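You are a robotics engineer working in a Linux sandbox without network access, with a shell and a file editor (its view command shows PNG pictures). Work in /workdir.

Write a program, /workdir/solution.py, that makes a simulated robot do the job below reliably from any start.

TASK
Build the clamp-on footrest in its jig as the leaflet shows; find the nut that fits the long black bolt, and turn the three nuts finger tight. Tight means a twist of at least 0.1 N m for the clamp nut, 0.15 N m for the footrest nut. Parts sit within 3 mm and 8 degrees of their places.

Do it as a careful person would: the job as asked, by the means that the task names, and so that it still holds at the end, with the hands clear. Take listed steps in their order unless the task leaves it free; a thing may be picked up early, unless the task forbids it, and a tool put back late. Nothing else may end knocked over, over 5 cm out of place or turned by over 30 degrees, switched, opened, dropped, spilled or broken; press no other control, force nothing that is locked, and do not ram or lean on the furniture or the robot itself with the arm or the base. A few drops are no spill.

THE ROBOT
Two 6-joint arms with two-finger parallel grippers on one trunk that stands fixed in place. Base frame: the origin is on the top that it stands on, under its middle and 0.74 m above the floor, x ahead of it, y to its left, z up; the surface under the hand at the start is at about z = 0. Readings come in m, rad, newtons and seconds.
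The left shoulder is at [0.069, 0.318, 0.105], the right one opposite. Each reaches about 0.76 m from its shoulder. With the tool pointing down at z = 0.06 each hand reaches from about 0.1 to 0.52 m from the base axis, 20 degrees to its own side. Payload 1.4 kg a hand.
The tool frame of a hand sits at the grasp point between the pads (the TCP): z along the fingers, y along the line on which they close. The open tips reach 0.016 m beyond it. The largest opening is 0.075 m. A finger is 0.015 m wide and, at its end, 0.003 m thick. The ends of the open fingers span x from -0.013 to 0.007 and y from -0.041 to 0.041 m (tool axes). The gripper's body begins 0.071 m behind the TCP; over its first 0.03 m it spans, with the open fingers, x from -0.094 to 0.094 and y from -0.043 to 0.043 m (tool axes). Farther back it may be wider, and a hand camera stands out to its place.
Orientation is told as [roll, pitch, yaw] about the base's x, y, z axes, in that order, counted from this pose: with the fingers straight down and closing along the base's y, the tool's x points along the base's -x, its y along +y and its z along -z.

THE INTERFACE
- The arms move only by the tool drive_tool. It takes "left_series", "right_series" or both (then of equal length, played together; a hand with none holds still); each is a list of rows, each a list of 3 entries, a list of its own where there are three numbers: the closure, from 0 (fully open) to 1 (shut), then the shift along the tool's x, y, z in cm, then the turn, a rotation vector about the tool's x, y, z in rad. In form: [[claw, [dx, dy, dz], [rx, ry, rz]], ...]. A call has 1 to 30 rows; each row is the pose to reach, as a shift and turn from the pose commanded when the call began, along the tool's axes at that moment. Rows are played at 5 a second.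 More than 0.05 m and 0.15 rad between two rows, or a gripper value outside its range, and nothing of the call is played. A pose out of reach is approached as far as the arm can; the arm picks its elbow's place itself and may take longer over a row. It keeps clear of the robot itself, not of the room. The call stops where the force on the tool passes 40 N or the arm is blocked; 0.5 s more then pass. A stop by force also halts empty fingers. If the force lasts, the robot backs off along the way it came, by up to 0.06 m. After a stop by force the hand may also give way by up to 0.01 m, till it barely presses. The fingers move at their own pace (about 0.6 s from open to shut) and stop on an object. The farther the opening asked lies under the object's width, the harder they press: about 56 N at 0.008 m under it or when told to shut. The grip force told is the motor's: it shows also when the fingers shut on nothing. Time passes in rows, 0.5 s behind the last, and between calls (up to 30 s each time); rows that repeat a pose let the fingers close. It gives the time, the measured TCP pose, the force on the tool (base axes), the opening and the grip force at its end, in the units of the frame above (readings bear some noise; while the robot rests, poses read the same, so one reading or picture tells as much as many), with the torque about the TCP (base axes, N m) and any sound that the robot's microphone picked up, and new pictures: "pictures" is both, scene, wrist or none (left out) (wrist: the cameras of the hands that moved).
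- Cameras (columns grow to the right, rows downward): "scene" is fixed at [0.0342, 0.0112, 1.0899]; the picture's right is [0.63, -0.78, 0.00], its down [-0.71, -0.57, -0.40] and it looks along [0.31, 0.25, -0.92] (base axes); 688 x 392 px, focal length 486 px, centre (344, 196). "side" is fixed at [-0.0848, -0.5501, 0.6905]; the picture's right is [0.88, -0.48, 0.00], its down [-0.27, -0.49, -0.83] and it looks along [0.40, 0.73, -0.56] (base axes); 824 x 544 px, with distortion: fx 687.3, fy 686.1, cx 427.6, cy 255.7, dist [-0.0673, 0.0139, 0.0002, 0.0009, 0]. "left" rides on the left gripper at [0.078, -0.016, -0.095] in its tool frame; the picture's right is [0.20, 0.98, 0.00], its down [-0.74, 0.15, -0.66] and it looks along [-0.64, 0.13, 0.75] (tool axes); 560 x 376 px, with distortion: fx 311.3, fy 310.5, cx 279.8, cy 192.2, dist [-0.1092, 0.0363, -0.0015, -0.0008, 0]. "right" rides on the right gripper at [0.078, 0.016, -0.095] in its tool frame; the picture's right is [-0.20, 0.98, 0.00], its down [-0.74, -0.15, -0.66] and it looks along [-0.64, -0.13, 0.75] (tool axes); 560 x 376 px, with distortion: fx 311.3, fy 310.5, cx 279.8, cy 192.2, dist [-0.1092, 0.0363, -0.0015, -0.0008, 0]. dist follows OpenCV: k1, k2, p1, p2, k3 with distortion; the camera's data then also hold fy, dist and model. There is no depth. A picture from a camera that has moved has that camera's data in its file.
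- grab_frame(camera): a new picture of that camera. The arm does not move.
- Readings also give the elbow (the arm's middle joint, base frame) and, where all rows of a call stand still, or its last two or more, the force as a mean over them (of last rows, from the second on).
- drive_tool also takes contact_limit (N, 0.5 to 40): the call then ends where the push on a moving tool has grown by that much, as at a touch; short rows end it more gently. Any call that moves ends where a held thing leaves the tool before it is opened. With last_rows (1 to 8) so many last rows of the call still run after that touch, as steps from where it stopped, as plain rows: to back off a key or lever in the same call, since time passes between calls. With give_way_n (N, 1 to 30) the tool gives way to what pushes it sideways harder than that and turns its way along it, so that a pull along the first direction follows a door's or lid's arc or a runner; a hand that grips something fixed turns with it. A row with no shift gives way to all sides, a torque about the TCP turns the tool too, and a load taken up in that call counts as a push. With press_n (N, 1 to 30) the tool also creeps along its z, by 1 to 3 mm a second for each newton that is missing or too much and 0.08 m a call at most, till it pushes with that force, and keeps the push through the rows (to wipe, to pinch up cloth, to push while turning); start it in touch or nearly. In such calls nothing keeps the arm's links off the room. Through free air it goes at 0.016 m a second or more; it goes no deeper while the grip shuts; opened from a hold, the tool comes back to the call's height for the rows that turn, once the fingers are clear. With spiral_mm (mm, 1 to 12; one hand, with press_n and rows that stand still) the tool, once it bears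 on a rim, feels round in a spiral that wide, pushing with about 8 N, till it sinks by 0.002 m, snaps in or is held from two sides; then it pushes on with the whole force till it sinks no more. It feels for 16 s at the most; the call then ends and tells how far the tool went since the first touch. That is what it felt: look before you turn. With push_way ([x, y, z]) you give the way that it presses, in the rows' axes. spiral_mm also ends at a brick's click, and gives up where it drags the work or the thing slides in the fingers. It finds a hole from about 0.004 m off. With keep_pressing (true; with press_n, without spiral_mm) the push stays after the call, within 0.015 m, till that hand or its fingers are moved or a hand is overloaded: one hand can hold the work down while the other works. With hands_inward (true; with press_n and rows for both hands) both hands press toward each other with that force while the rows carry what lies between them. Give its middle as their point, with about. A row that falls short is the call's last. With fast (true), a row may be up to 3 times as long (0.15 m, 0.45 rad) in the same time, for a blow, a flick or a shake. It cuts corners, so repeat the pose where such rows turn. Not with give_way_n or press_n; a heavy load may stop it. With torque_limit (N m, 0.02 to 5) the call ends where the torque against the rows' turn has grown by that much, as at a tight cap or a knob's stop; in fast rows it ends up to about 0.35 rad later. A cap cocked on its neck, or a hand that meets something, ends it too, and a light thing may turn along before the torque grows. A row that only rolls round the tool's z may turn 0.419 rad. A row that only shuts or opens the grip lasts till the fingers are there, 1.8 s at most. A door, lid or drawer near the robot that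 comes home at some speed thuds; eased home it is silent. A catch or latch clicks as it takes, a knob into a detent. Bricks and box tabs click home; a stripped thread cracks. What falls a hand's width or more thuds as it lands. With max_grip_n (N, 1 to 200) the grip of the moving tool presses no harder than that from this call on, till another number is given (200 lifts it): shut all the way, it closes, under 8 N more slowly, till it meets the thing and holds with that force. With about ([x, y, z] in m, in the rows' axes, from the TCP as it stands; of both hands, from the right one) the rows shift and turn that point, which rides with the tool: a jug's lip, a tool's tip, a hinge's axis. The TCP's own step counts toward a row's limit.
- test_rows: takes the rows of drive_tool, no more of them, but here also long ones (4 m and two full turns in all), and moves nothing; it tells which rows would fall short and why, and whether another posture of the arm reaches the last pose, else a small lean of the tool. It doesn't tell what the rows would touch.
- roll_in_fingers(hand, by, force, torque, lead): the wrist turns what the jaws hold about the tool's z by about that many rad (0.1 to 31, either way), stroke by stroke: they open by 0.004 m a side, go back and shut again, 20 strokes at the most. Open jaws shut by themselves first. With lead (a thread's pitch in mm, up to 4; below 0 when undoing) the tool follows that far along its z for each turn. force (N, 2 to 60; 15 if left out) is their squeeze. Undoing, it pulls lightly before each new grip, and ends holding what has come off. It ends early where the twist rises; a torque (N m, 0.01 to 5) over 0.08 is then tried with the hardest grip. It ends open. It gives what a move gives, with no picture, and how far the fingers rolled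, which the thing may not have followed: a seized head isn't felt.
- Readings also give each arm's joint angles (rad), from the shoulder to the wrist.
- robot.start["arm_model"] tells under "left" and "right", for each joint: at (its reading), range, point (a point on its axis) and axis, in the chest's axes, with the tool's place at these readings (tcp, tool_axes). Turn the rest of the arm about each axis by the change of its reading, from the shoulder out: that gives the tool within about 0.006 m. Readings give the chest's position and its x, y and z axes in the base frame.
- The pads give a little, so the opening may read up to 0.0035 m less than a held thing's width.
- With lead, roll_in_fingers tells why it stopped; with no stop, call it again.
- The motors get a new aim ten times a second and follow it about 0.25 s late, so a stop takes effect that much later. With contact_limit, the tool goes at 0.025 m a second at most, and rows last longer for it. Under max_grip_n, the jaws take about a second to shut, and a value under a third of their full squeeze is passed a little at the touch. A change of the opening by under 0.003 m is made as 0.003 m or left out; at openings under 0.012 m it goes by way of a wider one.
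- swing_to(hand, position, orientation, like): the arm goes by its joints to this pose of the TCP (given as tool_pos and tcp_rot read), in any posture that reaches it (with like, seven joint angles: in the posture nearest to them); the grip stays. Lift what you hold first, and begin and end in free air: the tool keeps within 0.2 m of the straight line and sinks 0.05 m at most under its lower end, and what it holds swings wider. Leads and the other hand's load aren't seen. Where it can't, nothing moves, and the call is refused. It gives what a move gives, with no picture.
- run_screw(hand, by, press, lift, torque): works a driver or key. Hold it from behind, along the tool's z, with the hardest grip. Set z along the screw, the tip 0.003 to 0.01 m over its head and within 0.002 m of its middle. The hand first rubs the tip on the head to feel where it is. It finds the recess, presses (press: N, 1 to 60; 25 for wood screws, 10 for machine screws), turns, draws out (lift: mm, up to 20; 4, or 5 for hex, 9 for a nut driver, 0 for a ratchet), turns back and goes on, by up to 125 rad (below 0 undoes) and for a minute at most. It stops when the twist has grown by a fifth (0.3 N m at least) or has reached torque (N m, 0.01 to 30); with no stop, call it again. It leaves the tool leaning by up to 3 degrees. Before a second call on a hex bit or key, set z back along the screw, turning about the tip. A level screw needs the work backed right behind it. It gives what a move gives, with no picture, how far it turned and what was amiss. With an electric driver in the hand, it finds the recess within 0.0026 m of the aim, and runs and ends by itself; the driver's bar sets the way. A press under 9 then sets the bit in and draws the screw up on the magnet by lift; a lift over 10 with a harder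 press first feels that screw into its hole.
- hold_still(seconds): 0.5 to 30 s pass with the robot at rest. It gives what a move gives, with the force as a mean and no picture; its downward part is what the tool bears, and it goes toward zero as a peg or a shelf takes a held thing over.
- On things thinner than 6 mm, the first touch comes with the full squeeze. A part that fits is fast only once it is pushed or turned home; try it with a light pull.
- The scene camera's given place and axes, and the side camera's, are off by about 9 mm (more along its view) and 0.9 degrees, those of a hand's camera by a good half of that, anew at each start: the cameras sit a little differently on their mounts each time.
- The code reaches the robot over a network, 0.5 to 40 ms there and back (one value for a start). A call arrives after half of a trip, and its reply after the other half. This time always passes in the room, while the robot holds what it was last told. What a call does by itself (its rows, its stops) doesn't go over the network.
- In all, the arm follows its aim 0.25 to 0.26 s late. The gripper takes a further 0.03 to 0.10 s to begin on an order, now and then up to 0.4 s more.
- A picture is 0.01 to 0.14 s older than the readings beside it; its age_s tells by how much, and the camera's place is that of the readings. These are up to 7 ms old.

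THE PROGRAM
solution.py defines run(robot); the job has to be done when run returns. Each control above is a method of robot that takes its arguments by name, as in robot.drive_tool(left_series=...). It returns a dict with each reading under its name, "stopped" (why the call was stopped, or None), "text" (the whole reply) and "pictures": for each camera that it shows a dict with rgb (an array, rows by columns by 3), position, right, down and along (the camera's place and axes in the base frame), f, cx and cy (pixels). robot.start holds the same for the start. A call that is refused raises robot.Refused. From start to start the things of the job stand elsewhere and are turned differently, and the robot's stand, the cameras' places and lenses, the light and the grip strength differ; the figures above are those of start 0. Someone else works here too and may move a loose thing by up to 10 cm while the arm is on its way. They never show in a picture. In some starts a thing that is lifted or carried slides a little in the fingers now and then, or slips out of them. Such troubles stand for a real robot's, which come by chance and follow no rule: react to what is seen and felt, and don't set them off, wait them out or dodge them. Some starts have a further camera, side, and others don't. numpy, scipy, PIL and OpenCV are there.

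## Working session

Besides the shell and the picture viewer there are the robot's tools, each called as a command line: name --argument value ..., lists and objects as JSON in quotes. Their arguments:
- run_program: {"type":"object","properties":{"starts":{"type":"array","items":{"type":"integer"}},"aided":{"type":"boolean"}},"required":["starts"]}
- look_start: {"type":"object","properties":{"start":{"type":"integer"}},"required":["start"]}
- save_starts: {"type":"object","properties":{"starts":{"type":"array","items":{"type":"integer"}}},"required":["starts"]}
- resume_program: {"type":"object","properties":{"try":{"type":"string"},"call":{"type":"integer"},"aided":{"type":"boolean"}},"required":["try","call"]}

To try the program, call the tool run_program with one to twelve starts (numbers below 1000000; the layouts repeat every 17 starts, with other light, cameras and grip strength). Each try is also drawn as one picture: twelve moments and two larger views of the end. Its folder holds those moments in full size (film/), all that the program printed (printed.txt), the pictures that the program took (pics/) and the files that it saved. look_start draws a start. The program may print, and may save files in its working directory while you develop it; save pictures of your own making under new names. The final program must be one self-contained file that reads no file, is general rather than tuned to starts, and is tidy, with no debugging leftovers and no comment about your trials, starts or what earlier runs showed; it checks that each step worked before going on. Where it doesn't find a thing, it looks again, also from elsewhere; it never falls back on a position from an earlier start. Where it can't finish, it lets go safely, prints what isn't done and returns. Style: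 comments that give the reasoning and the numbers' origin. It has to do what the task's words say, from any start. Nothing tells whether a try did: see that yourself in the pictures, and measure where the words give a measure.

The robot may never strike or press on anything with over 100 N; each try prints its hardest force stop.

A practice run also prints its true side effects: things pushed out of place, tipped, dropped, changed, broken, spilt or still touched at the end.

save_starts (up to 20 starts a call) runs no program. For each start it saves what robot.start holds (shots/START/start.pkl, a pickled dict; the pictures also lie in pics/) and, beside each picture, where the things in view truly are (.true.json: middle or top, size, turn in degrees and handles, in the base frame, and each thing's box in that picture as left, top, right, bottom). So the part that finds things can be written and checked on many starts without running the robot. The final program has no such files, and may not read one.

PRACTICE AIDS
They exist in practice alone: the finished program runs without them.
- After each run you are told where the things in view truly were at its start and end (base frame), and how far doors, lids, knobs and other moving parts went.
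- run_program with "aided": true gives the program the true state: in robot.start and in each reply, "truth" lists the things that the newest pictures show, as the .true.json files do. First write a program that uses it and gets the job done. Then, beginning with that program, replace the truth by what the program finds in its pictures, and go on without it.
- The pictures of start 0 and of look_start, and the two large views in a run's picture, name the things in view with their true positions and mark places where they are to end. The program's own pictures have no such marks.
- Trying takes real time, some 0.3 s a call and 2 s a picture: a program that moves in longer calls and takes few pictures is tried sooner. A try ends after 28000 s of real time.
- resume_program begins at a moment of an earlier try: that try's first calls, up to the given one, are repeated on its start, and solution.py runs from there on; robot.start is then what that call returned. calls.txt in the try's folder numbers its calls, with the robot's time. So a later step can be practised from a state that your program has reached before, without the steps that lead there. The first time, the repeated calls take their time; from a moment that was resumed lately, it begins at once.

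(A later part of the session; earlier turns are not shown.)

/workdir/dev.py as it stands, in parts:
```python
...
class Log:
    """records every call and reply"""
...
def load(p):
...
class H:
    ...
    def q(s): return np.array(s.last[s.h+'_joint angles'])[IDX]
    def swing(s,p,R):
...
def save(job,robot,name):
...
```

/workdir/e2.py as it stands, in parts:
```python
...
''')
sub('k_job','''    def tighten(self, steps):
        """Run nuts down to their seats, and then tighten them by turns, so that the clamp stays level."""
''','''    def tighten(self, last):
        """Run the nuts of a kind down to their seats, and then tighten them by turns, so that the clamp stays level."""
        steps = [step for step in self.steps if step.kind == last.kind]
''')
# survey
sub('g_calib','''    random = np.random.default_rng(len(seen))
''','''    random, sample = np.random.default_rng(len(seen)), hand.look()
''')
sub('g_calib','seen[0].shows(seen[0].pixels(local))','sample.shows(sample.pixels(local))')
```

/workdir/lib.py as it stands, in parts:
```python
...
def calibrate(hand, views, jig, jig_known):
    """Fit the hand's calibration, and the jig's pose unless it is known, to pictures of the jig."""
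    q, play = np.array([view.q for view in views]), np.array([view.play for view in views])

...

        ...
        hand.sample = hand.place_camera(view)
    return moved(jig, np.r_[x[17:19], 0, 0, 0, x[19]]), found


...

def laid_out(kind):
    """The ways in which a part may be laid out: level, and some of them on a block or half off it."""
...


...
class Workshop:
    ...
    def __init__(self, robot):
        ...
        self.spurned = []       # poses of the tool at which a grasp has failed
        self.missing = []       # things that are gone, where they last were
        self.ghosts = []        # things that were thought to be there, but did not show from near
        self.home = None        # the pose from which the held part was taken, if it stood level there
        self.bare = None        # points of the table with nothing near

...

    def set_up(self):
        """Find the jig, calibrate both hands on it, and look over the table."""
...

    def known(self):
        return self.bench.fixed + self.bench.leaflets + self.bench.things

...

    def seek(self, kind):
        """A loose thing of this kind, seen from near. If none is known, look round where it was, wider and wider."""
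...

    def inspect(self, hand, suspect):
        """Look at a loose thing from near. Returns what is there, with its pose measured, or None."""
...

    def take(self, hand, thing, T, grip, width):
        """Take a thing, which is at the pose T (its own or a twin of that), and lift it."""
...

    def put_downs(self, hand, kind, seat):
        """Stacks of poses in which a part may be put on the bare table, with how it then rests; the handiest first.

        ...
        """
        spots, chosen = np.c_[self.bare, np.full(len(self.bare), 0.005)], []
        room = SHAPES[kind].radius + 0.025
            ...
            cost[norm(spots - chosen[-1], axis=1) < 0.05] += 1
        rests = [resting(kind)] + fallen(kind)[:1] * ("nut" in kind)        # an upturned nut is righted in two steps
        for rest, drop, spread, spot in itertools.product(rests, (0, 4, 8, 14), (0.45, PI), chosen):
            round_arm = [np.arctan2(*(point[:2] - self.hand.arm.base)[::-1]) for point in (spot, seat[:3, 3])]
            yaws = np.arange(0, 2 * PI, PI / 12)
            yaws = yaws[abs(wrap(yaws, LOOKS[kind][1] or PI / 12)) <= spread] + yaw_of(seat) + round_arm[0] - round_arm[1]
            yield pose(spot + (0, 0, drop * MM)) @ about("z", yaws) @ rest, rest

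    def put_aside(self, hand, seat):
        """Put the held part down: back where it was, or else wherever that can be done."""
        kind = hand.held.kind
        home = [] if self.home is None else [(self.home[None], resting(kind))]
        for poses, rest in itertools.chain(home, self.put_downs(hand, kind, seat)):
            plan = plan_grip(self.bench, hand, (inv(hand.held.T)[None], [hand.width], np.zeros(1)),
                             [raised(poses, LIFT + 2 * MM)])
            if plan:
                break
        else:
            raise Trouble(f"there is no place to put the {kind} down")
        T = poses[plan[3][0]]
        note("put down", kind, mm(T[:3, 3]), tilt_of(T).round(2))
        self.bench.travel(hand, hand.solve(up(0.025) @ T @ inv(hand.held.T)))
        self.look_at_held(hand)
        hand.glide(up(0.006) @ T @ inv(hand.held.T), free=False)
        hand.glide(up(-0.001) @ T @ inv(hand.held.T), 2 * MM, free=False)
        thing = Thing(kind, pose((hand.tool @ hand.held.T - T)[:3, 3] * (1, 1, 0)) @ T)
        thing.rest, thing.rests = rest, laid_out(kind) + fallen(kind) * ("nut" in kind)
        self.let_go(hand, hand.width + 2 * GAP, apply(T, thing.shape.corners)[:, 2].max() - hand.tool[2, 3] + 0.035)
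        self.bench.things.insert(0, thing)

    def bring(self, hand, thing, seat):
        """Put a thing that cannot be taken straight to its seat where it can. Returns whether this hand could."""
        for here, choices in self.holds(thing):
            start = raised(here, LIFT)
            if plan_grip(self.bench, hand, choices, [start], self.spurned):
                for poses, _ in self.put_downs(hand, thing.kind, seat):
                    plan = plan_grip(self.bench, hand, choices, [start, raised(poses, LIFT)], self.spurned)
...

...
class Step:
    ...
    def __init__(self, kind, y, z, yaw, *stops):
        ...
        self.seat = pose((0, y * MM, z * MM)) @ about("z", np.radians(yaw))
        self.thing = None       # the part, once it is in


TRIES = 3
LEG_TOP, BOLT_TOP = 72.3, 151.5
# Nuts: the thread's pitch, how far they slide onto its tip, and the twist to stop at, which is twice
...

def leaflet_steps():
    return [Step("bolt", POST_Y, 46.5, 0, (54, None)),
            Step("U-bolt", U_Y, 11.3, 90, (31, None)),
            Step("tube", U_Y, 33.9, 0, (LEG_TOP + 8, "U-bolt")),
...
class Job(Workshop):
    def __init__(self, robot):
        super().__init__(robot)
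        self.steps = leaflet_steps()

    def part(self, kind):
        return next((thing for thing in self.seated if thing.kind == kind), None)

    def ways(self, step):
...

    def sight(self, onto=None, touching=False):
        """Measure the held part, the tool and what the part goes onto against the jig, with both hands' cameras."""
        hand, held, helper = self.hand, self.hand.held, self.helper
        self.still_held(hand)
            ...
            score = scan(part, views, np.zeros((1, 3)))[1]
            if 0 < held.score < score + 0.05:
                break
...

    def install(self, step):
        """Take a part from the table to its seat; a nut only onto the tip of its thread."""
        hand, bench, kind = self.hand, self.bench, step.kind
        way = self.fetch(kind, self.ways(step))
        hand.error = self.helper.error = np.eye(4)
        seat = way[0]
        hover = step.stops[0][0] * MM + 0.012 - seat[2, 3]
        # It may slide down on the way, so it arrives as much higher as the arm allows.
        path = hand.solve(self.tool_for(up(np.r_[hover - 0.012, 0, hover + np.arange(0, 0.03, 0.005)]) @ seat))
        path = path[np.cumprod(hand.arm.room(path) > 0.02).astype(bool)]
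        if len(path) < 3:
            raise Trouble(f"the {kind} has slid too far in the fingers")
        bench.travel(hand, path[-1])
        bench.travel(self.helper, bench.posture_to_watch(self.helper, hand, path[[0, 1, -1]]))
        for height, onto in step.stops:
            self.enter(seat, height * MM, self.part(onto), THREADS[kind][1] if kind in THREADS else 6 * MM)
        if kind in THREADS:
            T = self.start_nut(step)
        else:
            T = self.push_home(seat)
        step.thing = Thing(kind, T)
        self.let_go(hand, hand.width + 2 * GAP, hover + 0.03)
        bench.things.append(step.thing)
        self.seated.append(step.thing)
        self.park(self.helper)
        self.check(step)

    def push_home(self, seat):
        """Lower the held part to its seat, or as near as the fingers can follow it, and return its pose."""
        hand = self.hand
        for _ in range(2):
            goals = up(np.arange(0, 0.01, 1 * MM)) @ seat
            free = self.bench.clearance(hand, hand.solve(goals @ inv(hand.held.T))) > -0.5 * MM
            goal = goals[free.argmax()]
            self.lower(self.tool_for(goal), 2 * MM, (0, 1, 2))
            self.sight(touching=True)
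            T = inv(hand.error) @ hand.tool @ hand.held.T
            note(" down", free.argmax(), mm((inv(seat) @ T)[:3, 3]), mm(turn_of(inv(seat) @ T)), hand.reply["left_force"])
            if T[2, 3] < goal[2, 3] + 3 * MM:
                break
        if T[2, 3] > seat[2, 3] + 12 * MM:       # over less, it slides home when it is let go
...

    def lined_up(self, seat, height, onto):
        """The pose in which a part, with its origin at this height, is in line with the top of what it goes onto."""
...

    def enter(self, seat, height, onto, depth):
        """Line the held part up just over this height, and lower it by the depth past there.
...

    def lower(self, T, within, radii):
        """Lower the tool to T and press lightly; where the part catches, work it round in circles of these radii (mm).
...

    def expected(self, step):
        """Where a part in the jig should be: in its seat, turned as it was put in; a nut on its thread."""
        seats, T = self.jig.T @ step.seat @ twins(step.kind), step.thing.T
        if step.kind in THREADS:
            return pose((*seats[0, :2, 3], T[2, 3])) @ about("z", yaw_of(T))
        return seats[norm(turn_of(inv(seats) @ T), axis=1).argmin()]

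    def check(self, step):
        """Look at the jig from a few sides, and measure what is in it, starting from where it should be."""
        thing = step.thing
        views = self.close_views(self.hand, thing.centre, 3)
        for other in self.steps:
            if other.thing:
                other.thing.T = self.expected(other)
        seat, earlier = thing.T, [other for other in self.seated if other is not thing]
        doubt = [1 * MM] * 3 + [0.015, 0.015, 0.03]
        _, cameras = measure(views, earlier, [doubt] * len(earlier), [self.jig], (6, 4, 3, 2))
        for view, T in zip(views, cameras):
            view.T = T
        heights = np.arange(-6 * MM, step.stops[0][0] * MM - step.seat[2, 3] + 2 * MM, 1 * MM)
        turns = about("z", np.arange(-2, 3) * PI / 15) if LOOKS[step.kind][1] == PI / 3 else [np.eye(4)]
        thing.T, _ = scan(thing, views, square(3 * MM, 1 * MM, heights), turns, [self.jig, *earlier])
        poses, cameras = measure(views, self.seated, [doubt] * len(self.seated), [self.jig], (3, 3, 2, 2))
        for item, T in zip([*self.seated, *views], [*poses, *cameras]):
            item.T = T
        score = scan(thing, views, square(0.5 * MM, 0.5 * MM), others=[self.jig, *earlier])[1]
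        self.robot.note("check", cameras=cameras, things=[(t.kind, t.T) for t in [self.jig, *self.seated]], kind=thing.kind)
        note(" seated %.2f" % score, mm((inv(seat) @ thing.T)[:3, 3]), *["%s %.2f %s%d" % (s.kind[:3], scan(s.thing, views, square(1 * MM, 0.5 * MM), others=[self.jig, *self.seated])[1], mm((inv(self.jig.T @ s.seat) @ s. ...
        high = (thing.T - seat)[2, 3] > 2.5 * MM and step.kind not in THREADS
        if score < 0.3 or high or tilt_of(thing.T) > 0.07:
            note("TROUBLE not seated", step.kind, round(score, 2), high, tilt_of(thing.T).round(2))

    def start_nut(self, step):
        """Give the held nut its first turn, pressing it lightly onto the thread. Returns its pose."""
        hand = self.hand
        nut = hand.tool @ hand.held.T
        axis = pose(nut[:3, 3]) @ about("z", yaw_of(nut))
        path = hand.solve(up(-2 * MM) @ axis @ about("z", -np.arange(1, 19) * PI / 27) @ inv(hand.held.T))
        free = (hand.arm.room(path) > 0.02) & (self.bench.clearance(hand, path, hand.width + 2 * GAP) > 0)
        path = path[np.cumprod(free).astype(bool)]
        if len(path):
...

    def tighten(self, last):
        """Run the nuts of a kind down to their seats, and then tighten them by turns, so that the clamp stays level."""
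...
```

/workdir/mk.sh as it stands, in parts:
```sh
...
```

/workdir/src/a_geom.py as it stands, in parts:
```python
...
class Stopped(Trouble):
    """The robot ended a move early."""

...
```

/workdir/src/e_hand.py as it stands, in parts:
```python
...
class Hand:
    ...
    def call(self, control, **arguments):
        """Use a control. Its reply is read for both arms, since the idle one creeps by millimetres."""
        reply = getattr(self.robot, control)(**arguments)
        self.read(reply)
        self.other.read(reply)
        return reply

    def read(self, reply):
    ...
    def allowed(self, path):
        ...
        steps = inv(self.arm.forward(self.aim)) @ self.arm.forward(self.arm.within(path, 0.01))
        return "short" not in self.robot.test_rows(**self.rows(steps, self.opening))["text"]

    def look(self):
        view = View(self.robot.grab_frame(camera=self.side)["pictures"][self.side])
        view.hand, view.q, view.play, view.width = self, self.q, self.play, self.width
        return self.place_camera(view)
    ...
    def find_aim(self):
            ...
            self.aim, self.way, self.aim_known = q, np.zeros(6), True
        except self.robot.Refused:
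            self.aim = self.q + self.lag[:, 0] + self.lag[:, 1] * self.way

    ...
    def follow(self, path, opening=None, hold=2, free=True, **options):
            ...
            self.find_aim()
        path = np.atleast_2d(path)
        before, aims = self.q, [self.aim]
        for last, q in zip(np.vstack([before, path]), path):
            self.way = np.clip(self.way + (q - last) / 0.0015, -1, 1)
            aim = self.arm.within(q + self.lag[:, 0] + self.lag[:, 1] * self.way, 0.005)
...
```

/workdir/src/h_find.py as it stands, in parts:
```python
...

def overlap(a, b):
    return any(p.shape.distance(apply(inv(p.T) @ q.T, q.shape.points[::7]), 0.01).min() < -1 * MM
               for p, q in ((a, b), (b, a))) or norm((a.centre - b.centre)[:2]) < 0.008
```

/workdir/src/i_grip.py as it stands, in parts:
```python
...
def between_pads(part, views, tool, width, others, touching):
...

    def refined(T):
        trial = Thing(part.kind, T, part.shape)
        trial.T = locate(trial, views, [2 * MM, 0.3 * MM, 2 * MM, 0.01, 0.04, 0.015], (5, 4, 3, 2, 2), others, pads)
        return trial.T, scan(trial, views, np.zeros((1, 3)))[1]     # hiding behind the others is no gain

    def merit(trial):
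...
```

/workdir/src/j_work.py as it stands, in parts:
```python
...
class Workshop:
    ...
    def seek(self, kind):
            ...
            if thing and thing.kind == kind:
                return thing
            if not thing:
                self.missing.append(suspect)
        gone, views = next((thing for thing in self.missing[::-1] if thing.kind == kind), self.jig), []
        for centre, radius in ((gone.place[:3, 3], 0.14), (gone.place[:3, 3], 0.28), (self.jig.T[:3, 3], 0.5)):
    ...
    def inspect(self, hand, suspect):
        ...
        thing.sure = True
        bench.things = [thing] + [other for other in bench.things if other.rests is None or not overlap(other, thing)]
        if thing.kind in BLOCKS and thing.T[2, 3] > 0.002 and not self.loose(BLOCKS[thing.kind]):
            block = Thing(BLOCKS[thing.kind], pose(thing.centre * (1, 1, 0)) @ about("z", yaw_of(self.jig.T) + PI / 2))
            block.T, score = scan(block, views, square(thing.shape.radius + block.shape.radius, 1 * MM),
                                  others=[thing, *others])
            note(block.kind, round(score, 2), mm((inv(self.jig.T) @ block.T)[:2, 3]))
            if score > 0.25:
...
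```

```bash
cd /workdir; cat ed.py; cat > p1.py <<'E'
from ed import *
H,W,J,G,F='src/e_hand.py','src/j_work.py','src/k_job.py','src/i_grip.py','src/h_find.py'
sub(H,'''        reply = getattr(self.robot, control)(**arguments)
        self.read(reply)''','''        try:
            reply = getattr(self.robot, control)(**arguments)
        except self.robot.Refused as refusal:
            raise Stopped(f"the {self.side} arm refuses: {refusal}") from None
        self.read(reply)''')
sub(H,'''        except self.robot.Refused:
            self.aim = self.q''','''        except Stopped:
            self.aim = self.q''')
sub(H,'''        return "short" not in self.robot.test_rows(**self.rows(steps, self.opening))["text"]
''','''        try:
            return "short" not in self.robot.test_rows(**self.rows(steps, self.opening))["text"]
        except self.robot.Refused:
            return False
''')
sub(H,'''        path = np.atleast_2d(path)
        before, aims''','''        path = np.atleast_2d(path)
        if self.arm.room(path).min() < -0.2:
            raise Trouble(f"a move is out of the {self.side} arm's reach")
        before, aims''')
sub('src/a_geom.py','The robot ended a move early.','The robot refused a move, or ended it early.')

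# held part: a pose that shows little of it fits by chance
sub(G,'''    def refined(T):
        trial = Thing(part.kind, T, part.shape)''','''    def shown(T):
        return sum(len(view.edges(part.shape, inv(view.T) @ T)[0]) for view in views) + 1

    def refined(T):
        """A pose in which less of the part shows fits more easily by chance, and counts less."""
        trial = Thing(part.kind, T, part.shape)''')
sub(G,'''        return trial.T, scan(trial, views, np.zeros((1, 3)))[1]     # hiding behind the others is no gain
''','''        return trial.T, scan(trial, views, np.zeros((1, 3)))[1] * min(shown(trial.T) / shown(part.T) / 0.8, 1)
''')
sub(F,'''def overlap(a, b):
    return any(p.shape.distance(apply(inv(p.T) @ q.T, q.shape.points[::7]), 0.01).min() < -1 * MM
''','''def find_block(thing, yaw, views, others):
    """The block that a thing lies or leans on, which stands square to the jig; or None."""
    shape, best = SHAPES[BLOCKS[thing.kind]], None
    for shift in square(thing.shape.radius + shape.radius, 10 * MM):
        block = Thing(BLOCKS[thing.kind], pose(thing.centre * (1, 1, 0) + shift) @ about("z", yaw))
        if overlap(block, thing, -8 * MM):
            block.T, block.score = scan(block, views, square(5 * MM, 1 * MM), others=[thing, *others])
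            if block.score > (best.score if best else 0.25) and not any(overlap(block, other) for other in others):
                best = block
    return best


def overlap(a, b, depth=1 * MM):
    return any(p.shape.distance(apply(inv(p.T) @ q.T, q.shape.points[::7]), 0.01).min() < -depth
''')
between(W,'''        bench.things = [thing] + [other for other''','''        return thing

    @staticmethod
    def holds''','''        bench.things = [thing] + [other for other in bench.things
                                  if other.rests is None or not overlap(other, thing, 3 * MM if other.sure else 1 * MM)]
        if thing.kind in BLOCKS and thing.T[2, 3] > 0.002 and not self.loose(BLOCKS[thing.kind]):
            bench.things += filter(None, [find_block(thing, yaw_of(self.jig.T) + PI / 2, views, others)])
            note(" block", [(round(b.score, 2), mm((inv(self.jig.T) @ b.T)[:2, 3])) for b in self.loose(BLOCKS[thing.kind])])
''')
E
python3 p1.py; grep -n "def between" -A8 ed.py; grep -n "find_block" -B3 -A6 src/j_work.py
```

```text
def sub(f,a,b,n=1):
    f='/workdir/src/'+f+'.py' if '.' not in f else f
    s=open(f).read(); assert s.count(a)>=1,(f,a); assert n!=1 or s.count(a)==1,(f,a,s.count(a)); open(f,'w').write(s.replace(a,b))
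def between(f,a,b,new):
    f='/workdir/src/'+f+'.py'
    s=open(f).read(); i=s.index(a); j=s.index(b,i) if b else len(s); open(f,'w').write(s[:i]+new+s[j:])
4:def between(f,a,b,new):
5-    f='/workdir/src/'+f+'.py'
6-    s=open(f).read(); i=s.index(a); j=s.index(b,i) if b else len(s); open(f,'w').write(s[:i]+new+s[j:])Traceback (most recent call last):
  File "/workdir/p1.py", line 53, in <module>
    between(W,'''        bench.things = [thing] + [other for other''','''        return thing
    ~~~~~~~^^^^^^^^^^^^^^^^^^^^^^^^^^^^^^^^^^^^^^^^^^^^^^^^^^^^^^^^^^^^^^^^^^^^^^^^^^^^^^^^^^
    
    
    ...<5 lines>...
                note(" block", [(round(b.score, 2), mm((inv(self.jig.T) @ b.T)[:2, 3])) for b in self.loose(BLOCKS[thing.kind])])
                ^^^^^^^^^^^^^^^^^^^^^^^^^^^^^^^^^^^^^^^^^^^^^^^^^^^^^^^^^^^^^^^^^^^^^^^^^^^^^^^^^^^^^^^^^^^^^^^^^^^^^^^^^^^^^^^^^
    ''')
    ^^^^
  File "/workdir/ed.py", line 6, in between
    s=open(f).read(); i=s.index(a); j=s.index(b,i) if b else len(s); open(f,'w').write(s[:i]+new+s[j:])
      ~~~~^^^
FileNotFoundError: [Errno 2] No such file or directory: '/workdir/src/src/j_work.py.py'
```

```bash
cd /workdir; cat > p2.py <<'E'
from ed import *
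W,J='j_work','k_job'
between(W,'''        bench.things = [thing] + [other for other''','''        return thing

    @staticmethod
    def holds''','''        bench.things = [thing] + [other for other in bench.things
                                  if other.rests is None or not overlap(other, thing, 3 * MM if other.sure else 1 * MM)]
        if thing.kind in BLOCKS and thing.T[2, 3] > 0.002 and not self.loose(BLOCKS[thing.kind]):
            bench.things += filter(None, [find_block(thing, yaw_of(self.jig.T) + PI / 2, views, others)])
            note(" block", [(round(b.score, 2), mm((inv(self.jig.T) @ b.T)[:2, 3])) for b in self.loose(BLOCKS[thing.kind])])
''')
between(W,'''    def set_up(self):''','''    def known(self):''','''    def jig_places(self):
        """Where the jig may be: as the scene camera shows it, then with the arm out of its way, then as the hand does."""
        for _ in range(2):
            yield from jig_guesses([View(self.robot.grab_frame(camera="scene")["pictures"]["scene"])])
            self.park(self.hand)
        sweep = grid(np.arange(-1.5, 1.3, 0.45), [-0.2], [1.45], [1.3], [PI / 2], (-1, 1))
        yield from jig_guesses(views_from(self.bench, self.hand, sweep))

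    def find_jig(self):
        """Find the jig and calibrate the building hand on it. Returns the views of it."""
        for guess in self.jig_places():
            try:
                views = jig_views(self.bench, self.hand, guess, 14)
                self.jig = Thing("jig", calibrate(self.hand, views, guess, False), JIG)
                return views
            except Trouble as trouble:
                print("Looking elsewhere for the jig:", trouble)
        raise Trouble("no jig is to be seen")

    def look_over_table(self):
        """Find the jig, the leaflets and the parts."""
        bench, hand = self.bench, self.hand
        self.park(self.helper)
        views = self.find_jig()
        bench.things, centre = [self.jig], self.jig.T[:3, 3]
        views += survey(bench, hand, hand.arm.base, 0.15, views)
        bench.things += [thing for thing in find(Chart(bench, views, hand.arm.base, 0.17), ["bolt"], self.known())
                         if thing.score > 0.5]
        note("near bolt", [(mm(t.centre), t.score) for t in bench.things[1:]])
        bench.lean = np.inf
        views += survey(bench, hand, centre, 0.42, views)
        chart = Chart(bench, views, centre, 0.45)
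        leaflets = [thing for thing in chart.peaks("leaflet", np.eye(4), np.arange(-0.24, 0.25, 0.03), 6)
                    if thing.T[0, 3] > 0.33 and thing.score > 0.3]
        bench.leaflets, bench.things = leaflets or bench.leaflets, [self.jig]
        bench.things += find(chart, [*GRIPS, "clamp nut", "oversize nut", "undersize nut"], self.known())
        self.bare = chart.bare()

    def calibrate_helper(self):
        self.park(self.hand)
        calibrate(self.helper, jig_views(self.bench, self.helper, self.jig.T, 10), self.jig.T, True)
        self.park(self.helper)

''')
between(W,'''    def seek(self, kind):''','''    def inspect(''','''    def suspects(self, kind):
        """What may be a loose thing of this kind: the known ones, then what shows round where it was, wider and wider."""
        hand, bench = self.hand, self.bench
        rivals = [thing for other in RIVALS.get(kind, ()) for thing in self.loose(other) if thing.rests and not thing.sure]
        yield from dict.fromkeys(sorted(self.loose(kind), key=self.failures) + rivals)
        centre, views = self.last_seen.get(kind, self.jig.T[:3, 3]) * (1, 1, 0), []
        for centre, radius in ((centre, 0.14), (centre, 0.28), (self.jig.T[:3, 3], 0.5)):
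            views += self.close_views(hand, centre, 2)
            views += survey(bench, hand, centre, radius, views)
            # What has only been seen from afar may have been mistaken, and be what is sought.
            known = [thing for thing in self.known() if thing.sure or thing.rests is None or radius < 0.2]
            found = candidates(Chart(bench, views, centre, radius + 0.04), kind, known, True)
            for thing in found:
                thing.score -= 0.3 * sum(ghost.kind == kind and overlap(ghost, thing) for ghost in self.ghosts)
            found = sorted(found, key=lambda thing: -thing.score)[:3]
            note("seek", kind, radius, len(views), [(mm(t.centre), round(float(t.score), 2)) for t in found])
            yield from (thing for thing in found if thing.score > 0.35)

    def failures(self, thing):
        """How many grasps have failed at a thing."""
        return sum(kind == thing.kind and norm(at - thing.centre) < 0.008 for kind, at in self.failed)

    def seek(self, kind):
        """A loose thing of this kind, seen from near. One that has eluded the fingers twice is the last resort."""
        doubtful = None
        for suspect in self.suspects(kind):
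            if suspect.kind == kind and suspect in self.bench.things:
                self.last_seen[kind] = suspect.centre
            thing = self.inspect(self.hand, suspect)
            if thing and thing.kind == kind:
                if self.failures(thing) != 2:
                    return thing
                doubtful = doubtful or thing
        if doubtful not in self.bench.things:
            raise Trouble(f"no {kind} is to be seen")
        return doubtful

''')
sub(W,'''        self.missing = []       # things that are gone, where they last were
''','''        self.failed = []        # and the kinds and places of the things that were to be grasped
        self.last_seen = {}     # for each kind, where to begin looking if it is gone
''')
sub(W,'''        self.home = None        # the pose from which the held part was taken, if it stood level there
''','''        self.home = None        # the pose from which the held part was taken, if it may go back there
        self.lying = None       # and how it rested there
''')
between(W,'''    def take(self''','''    @staticmethod
    def shut''','''    def take(self, hand, thing, T, grip, width, lift=LIFT[-1]):
        """Take a thing, which is at the pose T (its own or a twin of that), and lift it."""
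        bench, opening = self.bench, width + 2 * GAP
        top = apply(T, thing.shape.corners)[:, 2].max() - (T @ grip)[2, 3] + TIP
        over = hand.solve(up(np.linspace(top + 0.018, 0.02, 8)) @ T @ grip)
        good = (hand.arm.room(over) > 0.03) & (bench.clearance(hand, over, opening) > 0.003)
        hand.grip(opening)
        try:
            bench.travel(hand, over[good.argmax() if good.any() else -1])
            part = self.grasp(hand, thing, T, grip, width)
        except Trouble:
            self.spurned.append(T @ grip)
            self.failed.append((thing.kind, thing.centre))
            if hand.opening < opening:
                self.let_go(hand, opening)
            raise
        bench.things.remove(thing)
        hand.held, hand.held_width = Thing(thing.kind, inv(hand.tool) @ part), hand.width
        hand.held.T[1, 3] -= hand.held.centre[1]         # closing has drawn it to the middle
        if thing.kind == "rubber":      # its grooves, 9 mm apart, show from so near
            hand.held.shape = rubber_shape(hand.width / MM, range(9, 64, 9))
        self.home = part if tilt_of(part) < 0.01 and thing not in self.seated else None
        self.lying = resting(thing.kind, pose(turn=turn_of(inv(thing.place) @ part)))
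        hand.rise(lift)
        self.look_at_held(hand)

    def grasp(self, hand, thing, T, grip, width):
        """From just over a thing, go down and shut the fingers on it. Returns its pose."""
        # From here the camera shows how the fingers stand to it, whatever the arm's errors are.
        view, part = hand.look_close(), Thing(thing.kind, T)
        others = [other for other in self.near(thing.centre) if other is not thing]
        part.T, score = scan(part, [view], square(5 * MM, 0.5 * MM), others=others)
        note(" over", round(score, 2), mm((part.T - T)[:3, 3]))
        self.robot.note("over", view=view.T, part=(part.kind, part.T), T=T, tool=hand.tool, mount=hand.mount(), width=hand.width)
        if score > 0.6 * thing.score:
            part.T = locate(part, [view], [1 * MM, 1 * MM, 0, 0, 0, 0.03], (2, 2), others)
        elif self.failures(thing):      # it has been found here again, so it only shows badly from above
            part.T = T
        else:
            raise Trouble(f"the {thing.kind} has moved")
        grasp = part.T @ grip
        hand.glide(up(0.008) @ grasp)
        hand.settle(up(0.008) @ grasp, 1 * MM, tries=2)
        hand.glide(grasp, 2 * MM)
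        if thing.kind == "washer":      # it is thinner than the arm's error, so the fingers feel for the table
            hand.glide(up(-3 * MM) @ grasp, 1.5 * MM, free=False)
        else:
            hand.settle(grasp, 0.8 * MM, tries=3, free=False)
        note(" at", mm((hand.tool - grasp)[:3, 3]))
        if hand.tool[2, 3] > grasp[2, 3] + 5 * MM:
            raise Trouble(f"something is in the fingers' way at the {thing.kind}")
        width -= 2 * abs(apply(inv(grip), thing.shape.centre[None])[0, 1])
        self.shut(hand, thing.kind, width)
        # An upright nut reads 1 mm under its width. The silver nuts' widths differ by 2.5 mm, so this tests its size too.
        least = width - 2.3 * MM if "nut" in thing.kind and tilt_of(T) < 0.1 else 0.6 * width - 1 * MM
        if not least < hand.width < width + (1.2 * MM if thing.kind == "footrest nut" else 2.5 * MM):
            raise Trouble(f"the fingers missed the {thing.kind}: they read {hand.width / MM:.1f} mm")
        return part.T

''')
between(W,'''    def put_downs(''','''        spots, chosen''','''    def put_downs(self, hand, kind, seat, lying):
        """Stacks of poses in which a part may be put on the bare table, with how it then rests; the handiest first.

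        Best is upright, with a turn to the building arm like that in its seat, so that one grip serves for
        both; else it is put as it was lying. Where the fingertips reach below it, it is let go a little higher.
        """
''')
between(W,'''        rests = [resting(kind)] + fallen''','''            round_arm''','''        rests = [resting(kind)] + fallen(kind)[:1] * ("nut" in kind)        # an upturned nut is righted in two steps
        if tilt_of(lying) > 0.1:        # a part that leans on its block falls flat when it is put down so
            rests.insert(len(rests) * int(tilt_of(lying) > 1), lying)
        for rest, drop, spread, spot in itertools.product(rests, (0, 4, 8, 14), (0.45, PI), chosen):
''')
between(W,'''    def put_aside(''','''    def bring(''','''    def put_aside(self, hand, seat):
        """Put the held part down: back where it was, or else wherever that can be done."""
        kind, shape = hand.held.kind, SHAPES[hand.held.kind]
        home = [] if self.home is None else [(self.home[None], resting(kind))]
        # If it has slid or swung too far in the fingers for anything else, it goes down as it hangs now.
        hanging = resting(kind, pose(turn=turn_of(hand.tool @ hand.held.T)))
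        for poses, rest in itertools.chain(home, self.put_downs(hand, kind, seat, self.lying),
                                           self.put_downs(hand, kind, seat, hanging, (0, 8, 16, 24, 32))):
            plan = plan_grip(self.bench, hand, (inv(hand.held.T)[None], [hand.width], np.zeros(1)),
                             [raised(poses, LIFT + 2 * MM)])
            if plan:
                break
        else:
            raise Trouble(f"there is no place to put the {kind} down")
        T = poses[plan[3][0]]
        note("put down", kind, mm(T[:3, 3]), tilt_of(T).round(2))
        self.bench.travel(hand, hand.solve(up(0.025) @ T @ inv(hand.held.T)))
        self.look_at_held(hand)
        hand.glide(up(0.006) @ T @ inv(hand.held.T), free=False)
        hand.glide(up(-0.001) @ T @ inv(hand.held.T), 2 * MM, free=False)
        thing = Thing(kind, pose((hand.tool @ hand.held.T - T)[:3, 3] * (1, 1, 0)) @ T)
        thing.rests = laid_out(kind) + fallen(kind) * ("nut" in kind or tilt_of(T) > 0.1)
        thing.rest = min(thing.rests, key=lambda other: norm((other - rest)[2, :3]))
        self.bench.things.insert(0, thing)
        self.let_go(hand, hand.width + 2 * GAP, apply(T, shape.corners)[:, 2].max() - hand.tool[2, 3] + 0.035)

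''')
sub(W,'def put_downs(self, hand, kind, seat, lying):','def put_downs(self, hand, kind, seat, lying, drops=(0, 4, 8, 14)):')
sub(W,'itertools.product(rests, (0, 4, 8, 14), (0.45','itertools.product(rests, drops, (0.45')
sub(W,'''            start = raised(here, LIFT)
''','''            start, lying = raised(here, LIFT), thing.lying
''')
sub(W,'self.put_downs(hand, thing.kind, seat):','self.put_downs(hand, thing.kind, seat, lying):')
sub(W,'start, lying = raised(here, LIFT), thing.lying','start = raised(here, LIFT)')
sub(W,'self.put_downs(hand, thing.kind, seat, lying):','self.put_downs(hand, thing.kind, seat, lying_of(thing)):')
sub(W,'self.lying = resting(thing.kind, pose(turn=turn_of(inv(thing.place) @ part)))','self.lying = lying_of(thing)')
sub('h_find','''def laid_out(kind):''','''def lying_of(thing):
    """The resting pose with a thing's present tilt."""
    return resting(thing.kind, pose(turn=turn_of(inv(thing.place) @ thing.T)))


def laid_out(kind):''')
C='g_calib'
sub(C,'"""Fit the hand\'s calibration, and the jig\'s pose unless it is known, to pictures of the jig."""','"""Fit the hand\'s calibration, and the jig\'s pose unless it is known, to pictures of the jig. Returns that pose."""\n    if len(views) < 5:\n        raise Trouble("too few views of the jig")')
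sub(C,'''    return moved(jig, np.r_[x[17:19], 0, 0, 0, x[19]]), found
''','''    jig = moved(jig, np.r_[x[17:19], 0, 0, 0, x[19]])
    hand.table = table_tone(views, jig)
    note("calibrated", len(views), round(found, 2))
    return jig
''')
E
python3 p2.py; grep -h "flange\|missed" runs/02*/notes.txt | head; grep -h -o "w1[0-9.]*/\|w2[0-9.]*/" runs/022*/notes.txt | sort | uniq -c
```

```text
  flange 0.0158
      5 w11.9/
     95 w12.0/
     37 w12.1/
     13 w17.9/
     62 w18.0/
      8 w18.1/
      5 w18.2/
      7 w18.3/
```

```bash
cd /workdir; cat > p3.py <<'E'
from ed import *
W,J='j_work','k_job'
sub(W,'''            if hand.opening < opening:
                self.let_go(hand, opening)
            raise''','''            self.let_go(hand, opening)
            raise''')
between(W,'''        # An upright nut reads 1 mm''','''            raise Trouble(f"the fingers missed''','''        least, most = 0.6 * width - 1 * MM, width + 2.5 * MM
        if thing.kind == "footrest nut" and width < 20 * MM:
            # By its flats it reads 1 mm under its width, and the other silver nuts differ from it by 2.5 mm or more.
            least, most = width - 2.3 * MM, width + 1.2 * MM
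        if not least < hand.width < most:
''')
sub(W,'One that has eluded the fingers twice is the last resort.','After two failed grasps at one, a better one is sought.')
sub(J,'''        self.thing = None       # the part, once it is in
''','''        self.thing = None       # the part, once it is in
        self.aim = None         # the pose that it was last meant to have there
        self.stuck = False      # whether it sits too high or aslant
        self.done = False
''')
sub(J,'''        self.steps = leaflet_steps()
''','''        self.steps = leaflet_steps()

    def alike(self, step):
        return [other for other in self.steps if other.kind == step.kind]
''')
sub(J,'''    def sight(self, onto=None, touching=False):
        """Measure the held part, the tool and what the part goes onto against the jig, with both hands' cameras."""
''','''    def sight(self, onto=None, touching=False, guided=False):
        """Measure the held part, the tool and what the part goes onto against the jig, with both hands' cameras.

        guided: the part is already on its rods or in its socket, where it cannot swing.
        """
''')
sub(J,'if 0 < held.score < score + 0.05:','if guided or 0 < held.score < score + 0.05:')
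between(J,'''    def install(self, step):''','''    def lined_up(''','''    def install(self, step):
        """Take a part from the table to its seat; a nut only onto the tip of its thread."""
        hand, bench, kind = self.hand, self.bench, step.kind
        seat = self.lift_off(step) if step.thing else self.fetch(kind, self.ways(step))[0]
        hand.error = self.helper.error = np.eye(4)
        hover = step.stops[0][0] * MM + 0.012 - seat[2, 3]
        # It may slide down on the way, so it arrives as much higher as the arm allows.
        path = hand.solve(self.tool_for(up(np.r_[hover - 0.012, 0, hover + np.arange(0, 0.03, 0.005)]) @ seat))
        path = path[np.cumprod(hand.arm.room(path) > 0.02).astype(bool)]
        if len(path) < 3:
            raise Trouble(f"the {kind} has slid too far in the fingers")
        bench.travel(hand, path[-1])
        bench.travel(self.helper, bench.posture_to_watch(self.helper, hand, path[[0, 1, -1]]))
        step.aim = seat
        for height, onto in step.stops:
            seat = self.enter(seat, height * MM, self.part(onto), THREADS[kind][1] if kind in THREADS else 6 * MM)
        step.aim = self.start_nut(step) if kind in THREADS else self.push_home(seat)
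        self.let_go(hand, hand.width + 2 * GAP, hover + 0.03)
        self.check(step)
        if not step.thing or step.stuck:
            raise Trouble(f"the {kind} is not in its seat")

    def lift_off(self, step):
        """Take a part that is stuck in the jig out again. Returns its seat."""
        thing, seat = step.thing, self.expected(step)
        lift = step.stops[0][0] * MM + 0.012 - thing.T[2, 3]
        ways = raised(thing.T @ twins(step.kind), np.r_[0, np.linspace(5 * MM, lift, 5)])
        plan = plan_grip(self.bench, self.hand, grips(step.kind), [ways], self.spurned)
        if not plan:
            raise Trouble(f"the {step.kind} is stuck where it cannot be gripped")
        _, grip, width, (i,) = plan
        try:
            self.take(self.hand, thing, ways[i, 0], grip, width, lift)
        finally:
            if self.hand.held:
                self.seated.remove(thing)
                step.thing = None
        return seat @ twins(step.kind)[i]

    def push_home(self, seat):
        """Lower the held part to its seat, or as near as the fingers can follow it, and return its pose."""
        hand = self.hand
        for _ in range(2):
            goals = up(np.arange(0, 0.01, 1 * MM)) @ seat
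            free = self.bench.clearance(hand, hand.solve(goals @ inv(hand.held.T))) > -0.5 * MM
            goal = goals[free.argmax()]
            self.lower(self.tool_for(goal), 2 * MM, (0, 1, 2))
            self.sight(guided=True)
            T = inv(hand.error) @ hand.tool @ hand.held.T
            note(" down", free.argmax(), mm((inv(seat) @ T)[:3, 3]), mm(turn_of(inv(seat) @ T)), hand.reply["left_force"])
            if T[2, 3] < goal[2, 3] + 3 * MM:
                return T
            hand.rise(3 * MM)       # pressing locks a part that is cocked on its rods
        if T[2, 3] > seat[2, 3] + 25 * MM:       # over less, it is left to slide home by itself
            raise Trouble(f"the {hand.held.kind} does not go down")
        return T

''')
between(J,'''    def enter(self''','''    def lower(''','''    def enter(self, meant, height, onto, depth):
        """Line the held part up just over this height, and lower it by the depth past there. Returns its seat.

        Where it meets a rim, it is lifted and tried a little aside: dragged, it would take the loose bolt along.
        """
        hand, slack = self.hand, min(3 * MM, depth - 1.3 * MM)
        hole = inv(meant) @ (*(onto.T if onto else meant)[:2, 3], meant[2, 3], 1)

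        def tool_for(gap):
            return self.tool_for(pose(aside) @ self.lined_up(seat, height + gap, onto))

        def miss(gap):
            return ((tool_for(gap) - hand.tool) @ hand.held.T @ hole)[:3]

        self.sight(onto)
        for aside, twist in zip(POKES, TWISTS * (hand.held.kind == "bolt")):
            seat = meant @ about("z", twist)
            # The joints stick and slip, so that a millimetre is about as near as they get.
            for gap, within in np.array([(9, 2.5), (3, 0.7), (3, 0.9), (3, 1.1), (3, 1.4)]) * MM:
                if norm(miss(gap) * (1, 1, 0.3 * (gap < 5 * MM))) > within:
                    hand.settle(tool_for(gap), 0.6 * within, (hand.held.T @ hole)[:3], 3)
                    self.sight(onto)
                    note("  miss", mm(miss(gap)))
            through = self.lower(tool_for(-depth), slack, (0, 1))
            self.sight(onto, touching=True)
            note("  in", through, mm(aside), mm(miss(-depth)))
            if through and -miss(-depth)[2] < slack + 1 * MM:
                return seat
            hand.rise(miss(6 * MM)[2] + 2 * MM)
        raise Trouble(f"the {hand.held.kind} does not go in")

''')
sub(J,'''

def leaflet_steps''','''TWISTS = np.array([0, 0, 0, 0, 0.25, -0.25, 0.5, 0.12, -0.12])      # and the bolt's head, in other turns


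def leaflet_steps''')
between(J,'''    def expected(self''','''    def start_nut(''','''    def expected(self, step):
        """Where a part in the jig should be: in its seat, turned as it was put in; a nut on its thread."""
        seats, T = self.jig.T @ step.seat @ twins(step.kind), step.thing.T if step.thing else step.aim
        if step.kind in THREADS:
            return pose((*seats[0, :2, 3], T[2, 3])) @ about("z", yaw_of(T))
        return seats[norm(turn_of(inv(seats) @ T), axis=1).argmin()]

    def look_in_jig(self, step, count):
        """Look at the jig from a few sides, and measure what is in it, starting from where it should be.

        Returns the step's part, with its score.
        """
        thing, views = step.thing, self.close_views(self.hand, step.thing.centre, count)
        if not views:
            raise Trouble(f"the {step.kind} cannot be looked at")
        for other in self.steps:
            if other.thing:
                other.thing.T = self.expected(other)
        earlier = [other for other in self.seated if other is not thing]
        doubt = [1 * MM] * 3 + [0.015, 0.015, 0.03]
        _, cameras = measure(views, earlier, [doubt] * len(earlier), [self.jig], (6, 4, 3, 2))
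        for view, T in zip(views, cameras):
            view.T = T
        heights = np.arange(step.seat[2, 3] - 3 * MM, step.stops[0][0] * MM + 2 * MM, 1 * MM) - thing.T[2, 3]
        turns = about("z", np.arange(-2, 3) * PI / 15) if LOOKS[step.kind][1] == PI / 3 else [np.eye(4)]
        thing.T, _ = scan(thing, views, square(3 * MM, 1 * MM, heights), turns, [self.jig, *earlier])
        poses, cameras = measure(views, self.seated, [doubt] * len(self.seated), [self.jig], (3, 3, 2, 2))
        for item, T in zip([*self.seated, *views], [*poses, *cameras]):
            item.T = T
        thing.score = scan(thing, views, square(0.5 * MM, 0.5 * MM), others=[self.jig, *earlier])[1]
        self.robot.note("check", cameras=cameras, things=[(t.kind, t.T) for t in [self.jig, *self.seated]], kind=thing.kind)
        note(" seated %s %.2f" % (step.kind, thing.score), mm((inv(self.jig.T @ step.seat) @ thing.T)[:3, 3]), "tilt %.2f" % tilt_of(thing.T))

    def check(self, step):
        """Find out whether a step's part is in the jig, and whether it is down. Bad news takes a second, closer look."""
        self.park(self.helper)
        if not step.thing:
            step.thing = Thing(step.kind, self.expected(step))
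            self.bench.things.append(step.thing)
            self.seated.append(step.thing)
        thing, first = step.thing, step.thing.T
        for count in (3, 5):
            thing.T = first
            self.look_in_jig(step, count)
            high = thing.T[2, 3] - step.seat[2, 3] > 2.5 * MM or tilt_of(thing.T) > 0.07
            step.stuck = high and step.kind not in THREADS
            if thing.score > LEAST_SCORE and not step.stuck:
                return
        if thing.score < LEAST_SCORE:
            self.bench.things.remove(thing)
            self.seated.remove(thing)
            step.thing = None

''')
between(J,'''    def tighten(''',None,'''    def tighten(self, steps):
        """Run nuts down to their seats, and then tighten them by turns, so that the clamp stays level."""
        def above(step):
            return step.thing.T[2, 3] - step.seat[2, 3]

        def check(step):
            self.check(step)
            if not step.thing:
                raise Trouble(f"the {step.kind} is not on its thread")

        for step in steps:
            self.turn_nut(step, 2 * PI * above(step) / THREADS[step.kind][0] - PI)
            check(step)
        settled = 0
        for step in steps * 8:
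            turned, tight = self.turn_nut(step, 2 * PI)
            settled = settled + 1 if tight and turned < 0.5 else int(tight)
            if settled >= 2:
                break
            if above(step) < -2 * MM:
                check(step)
        else:
            raise Trouble(f"the {step.kind} does not get tight")
        for step in steps:
            check(step)
            if above(step) > 2.5 * MM:
                raise Trouble(f"the {step.kind} binds before it is down")

    def advance(self, step):
        """Get a step done from wherever it stands. Like nuts are tightened when the last of them is on."""
        alike = self.alike(step)
        for other in alike[:alike.index(step) + 1]:
            if not other.thing or other.stuck:
                self.install(other)
        self.hand.floor = 0.09          # with the bolt in its place, the rubber is the tallest loose part
        if step is alike[-1]:
            if step.kind in THREADS:
                self.tighten(alike)
            for other in alike:
                other.done = True

    def recover(self, step):
        """Get the hands empty and into free air, and see what has become of the step's part."""
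        self.free_hands(step.seat)
        for other in self.alike(step):
            if other.aim is not None and (other.thing or not self.loose(other.kind)):
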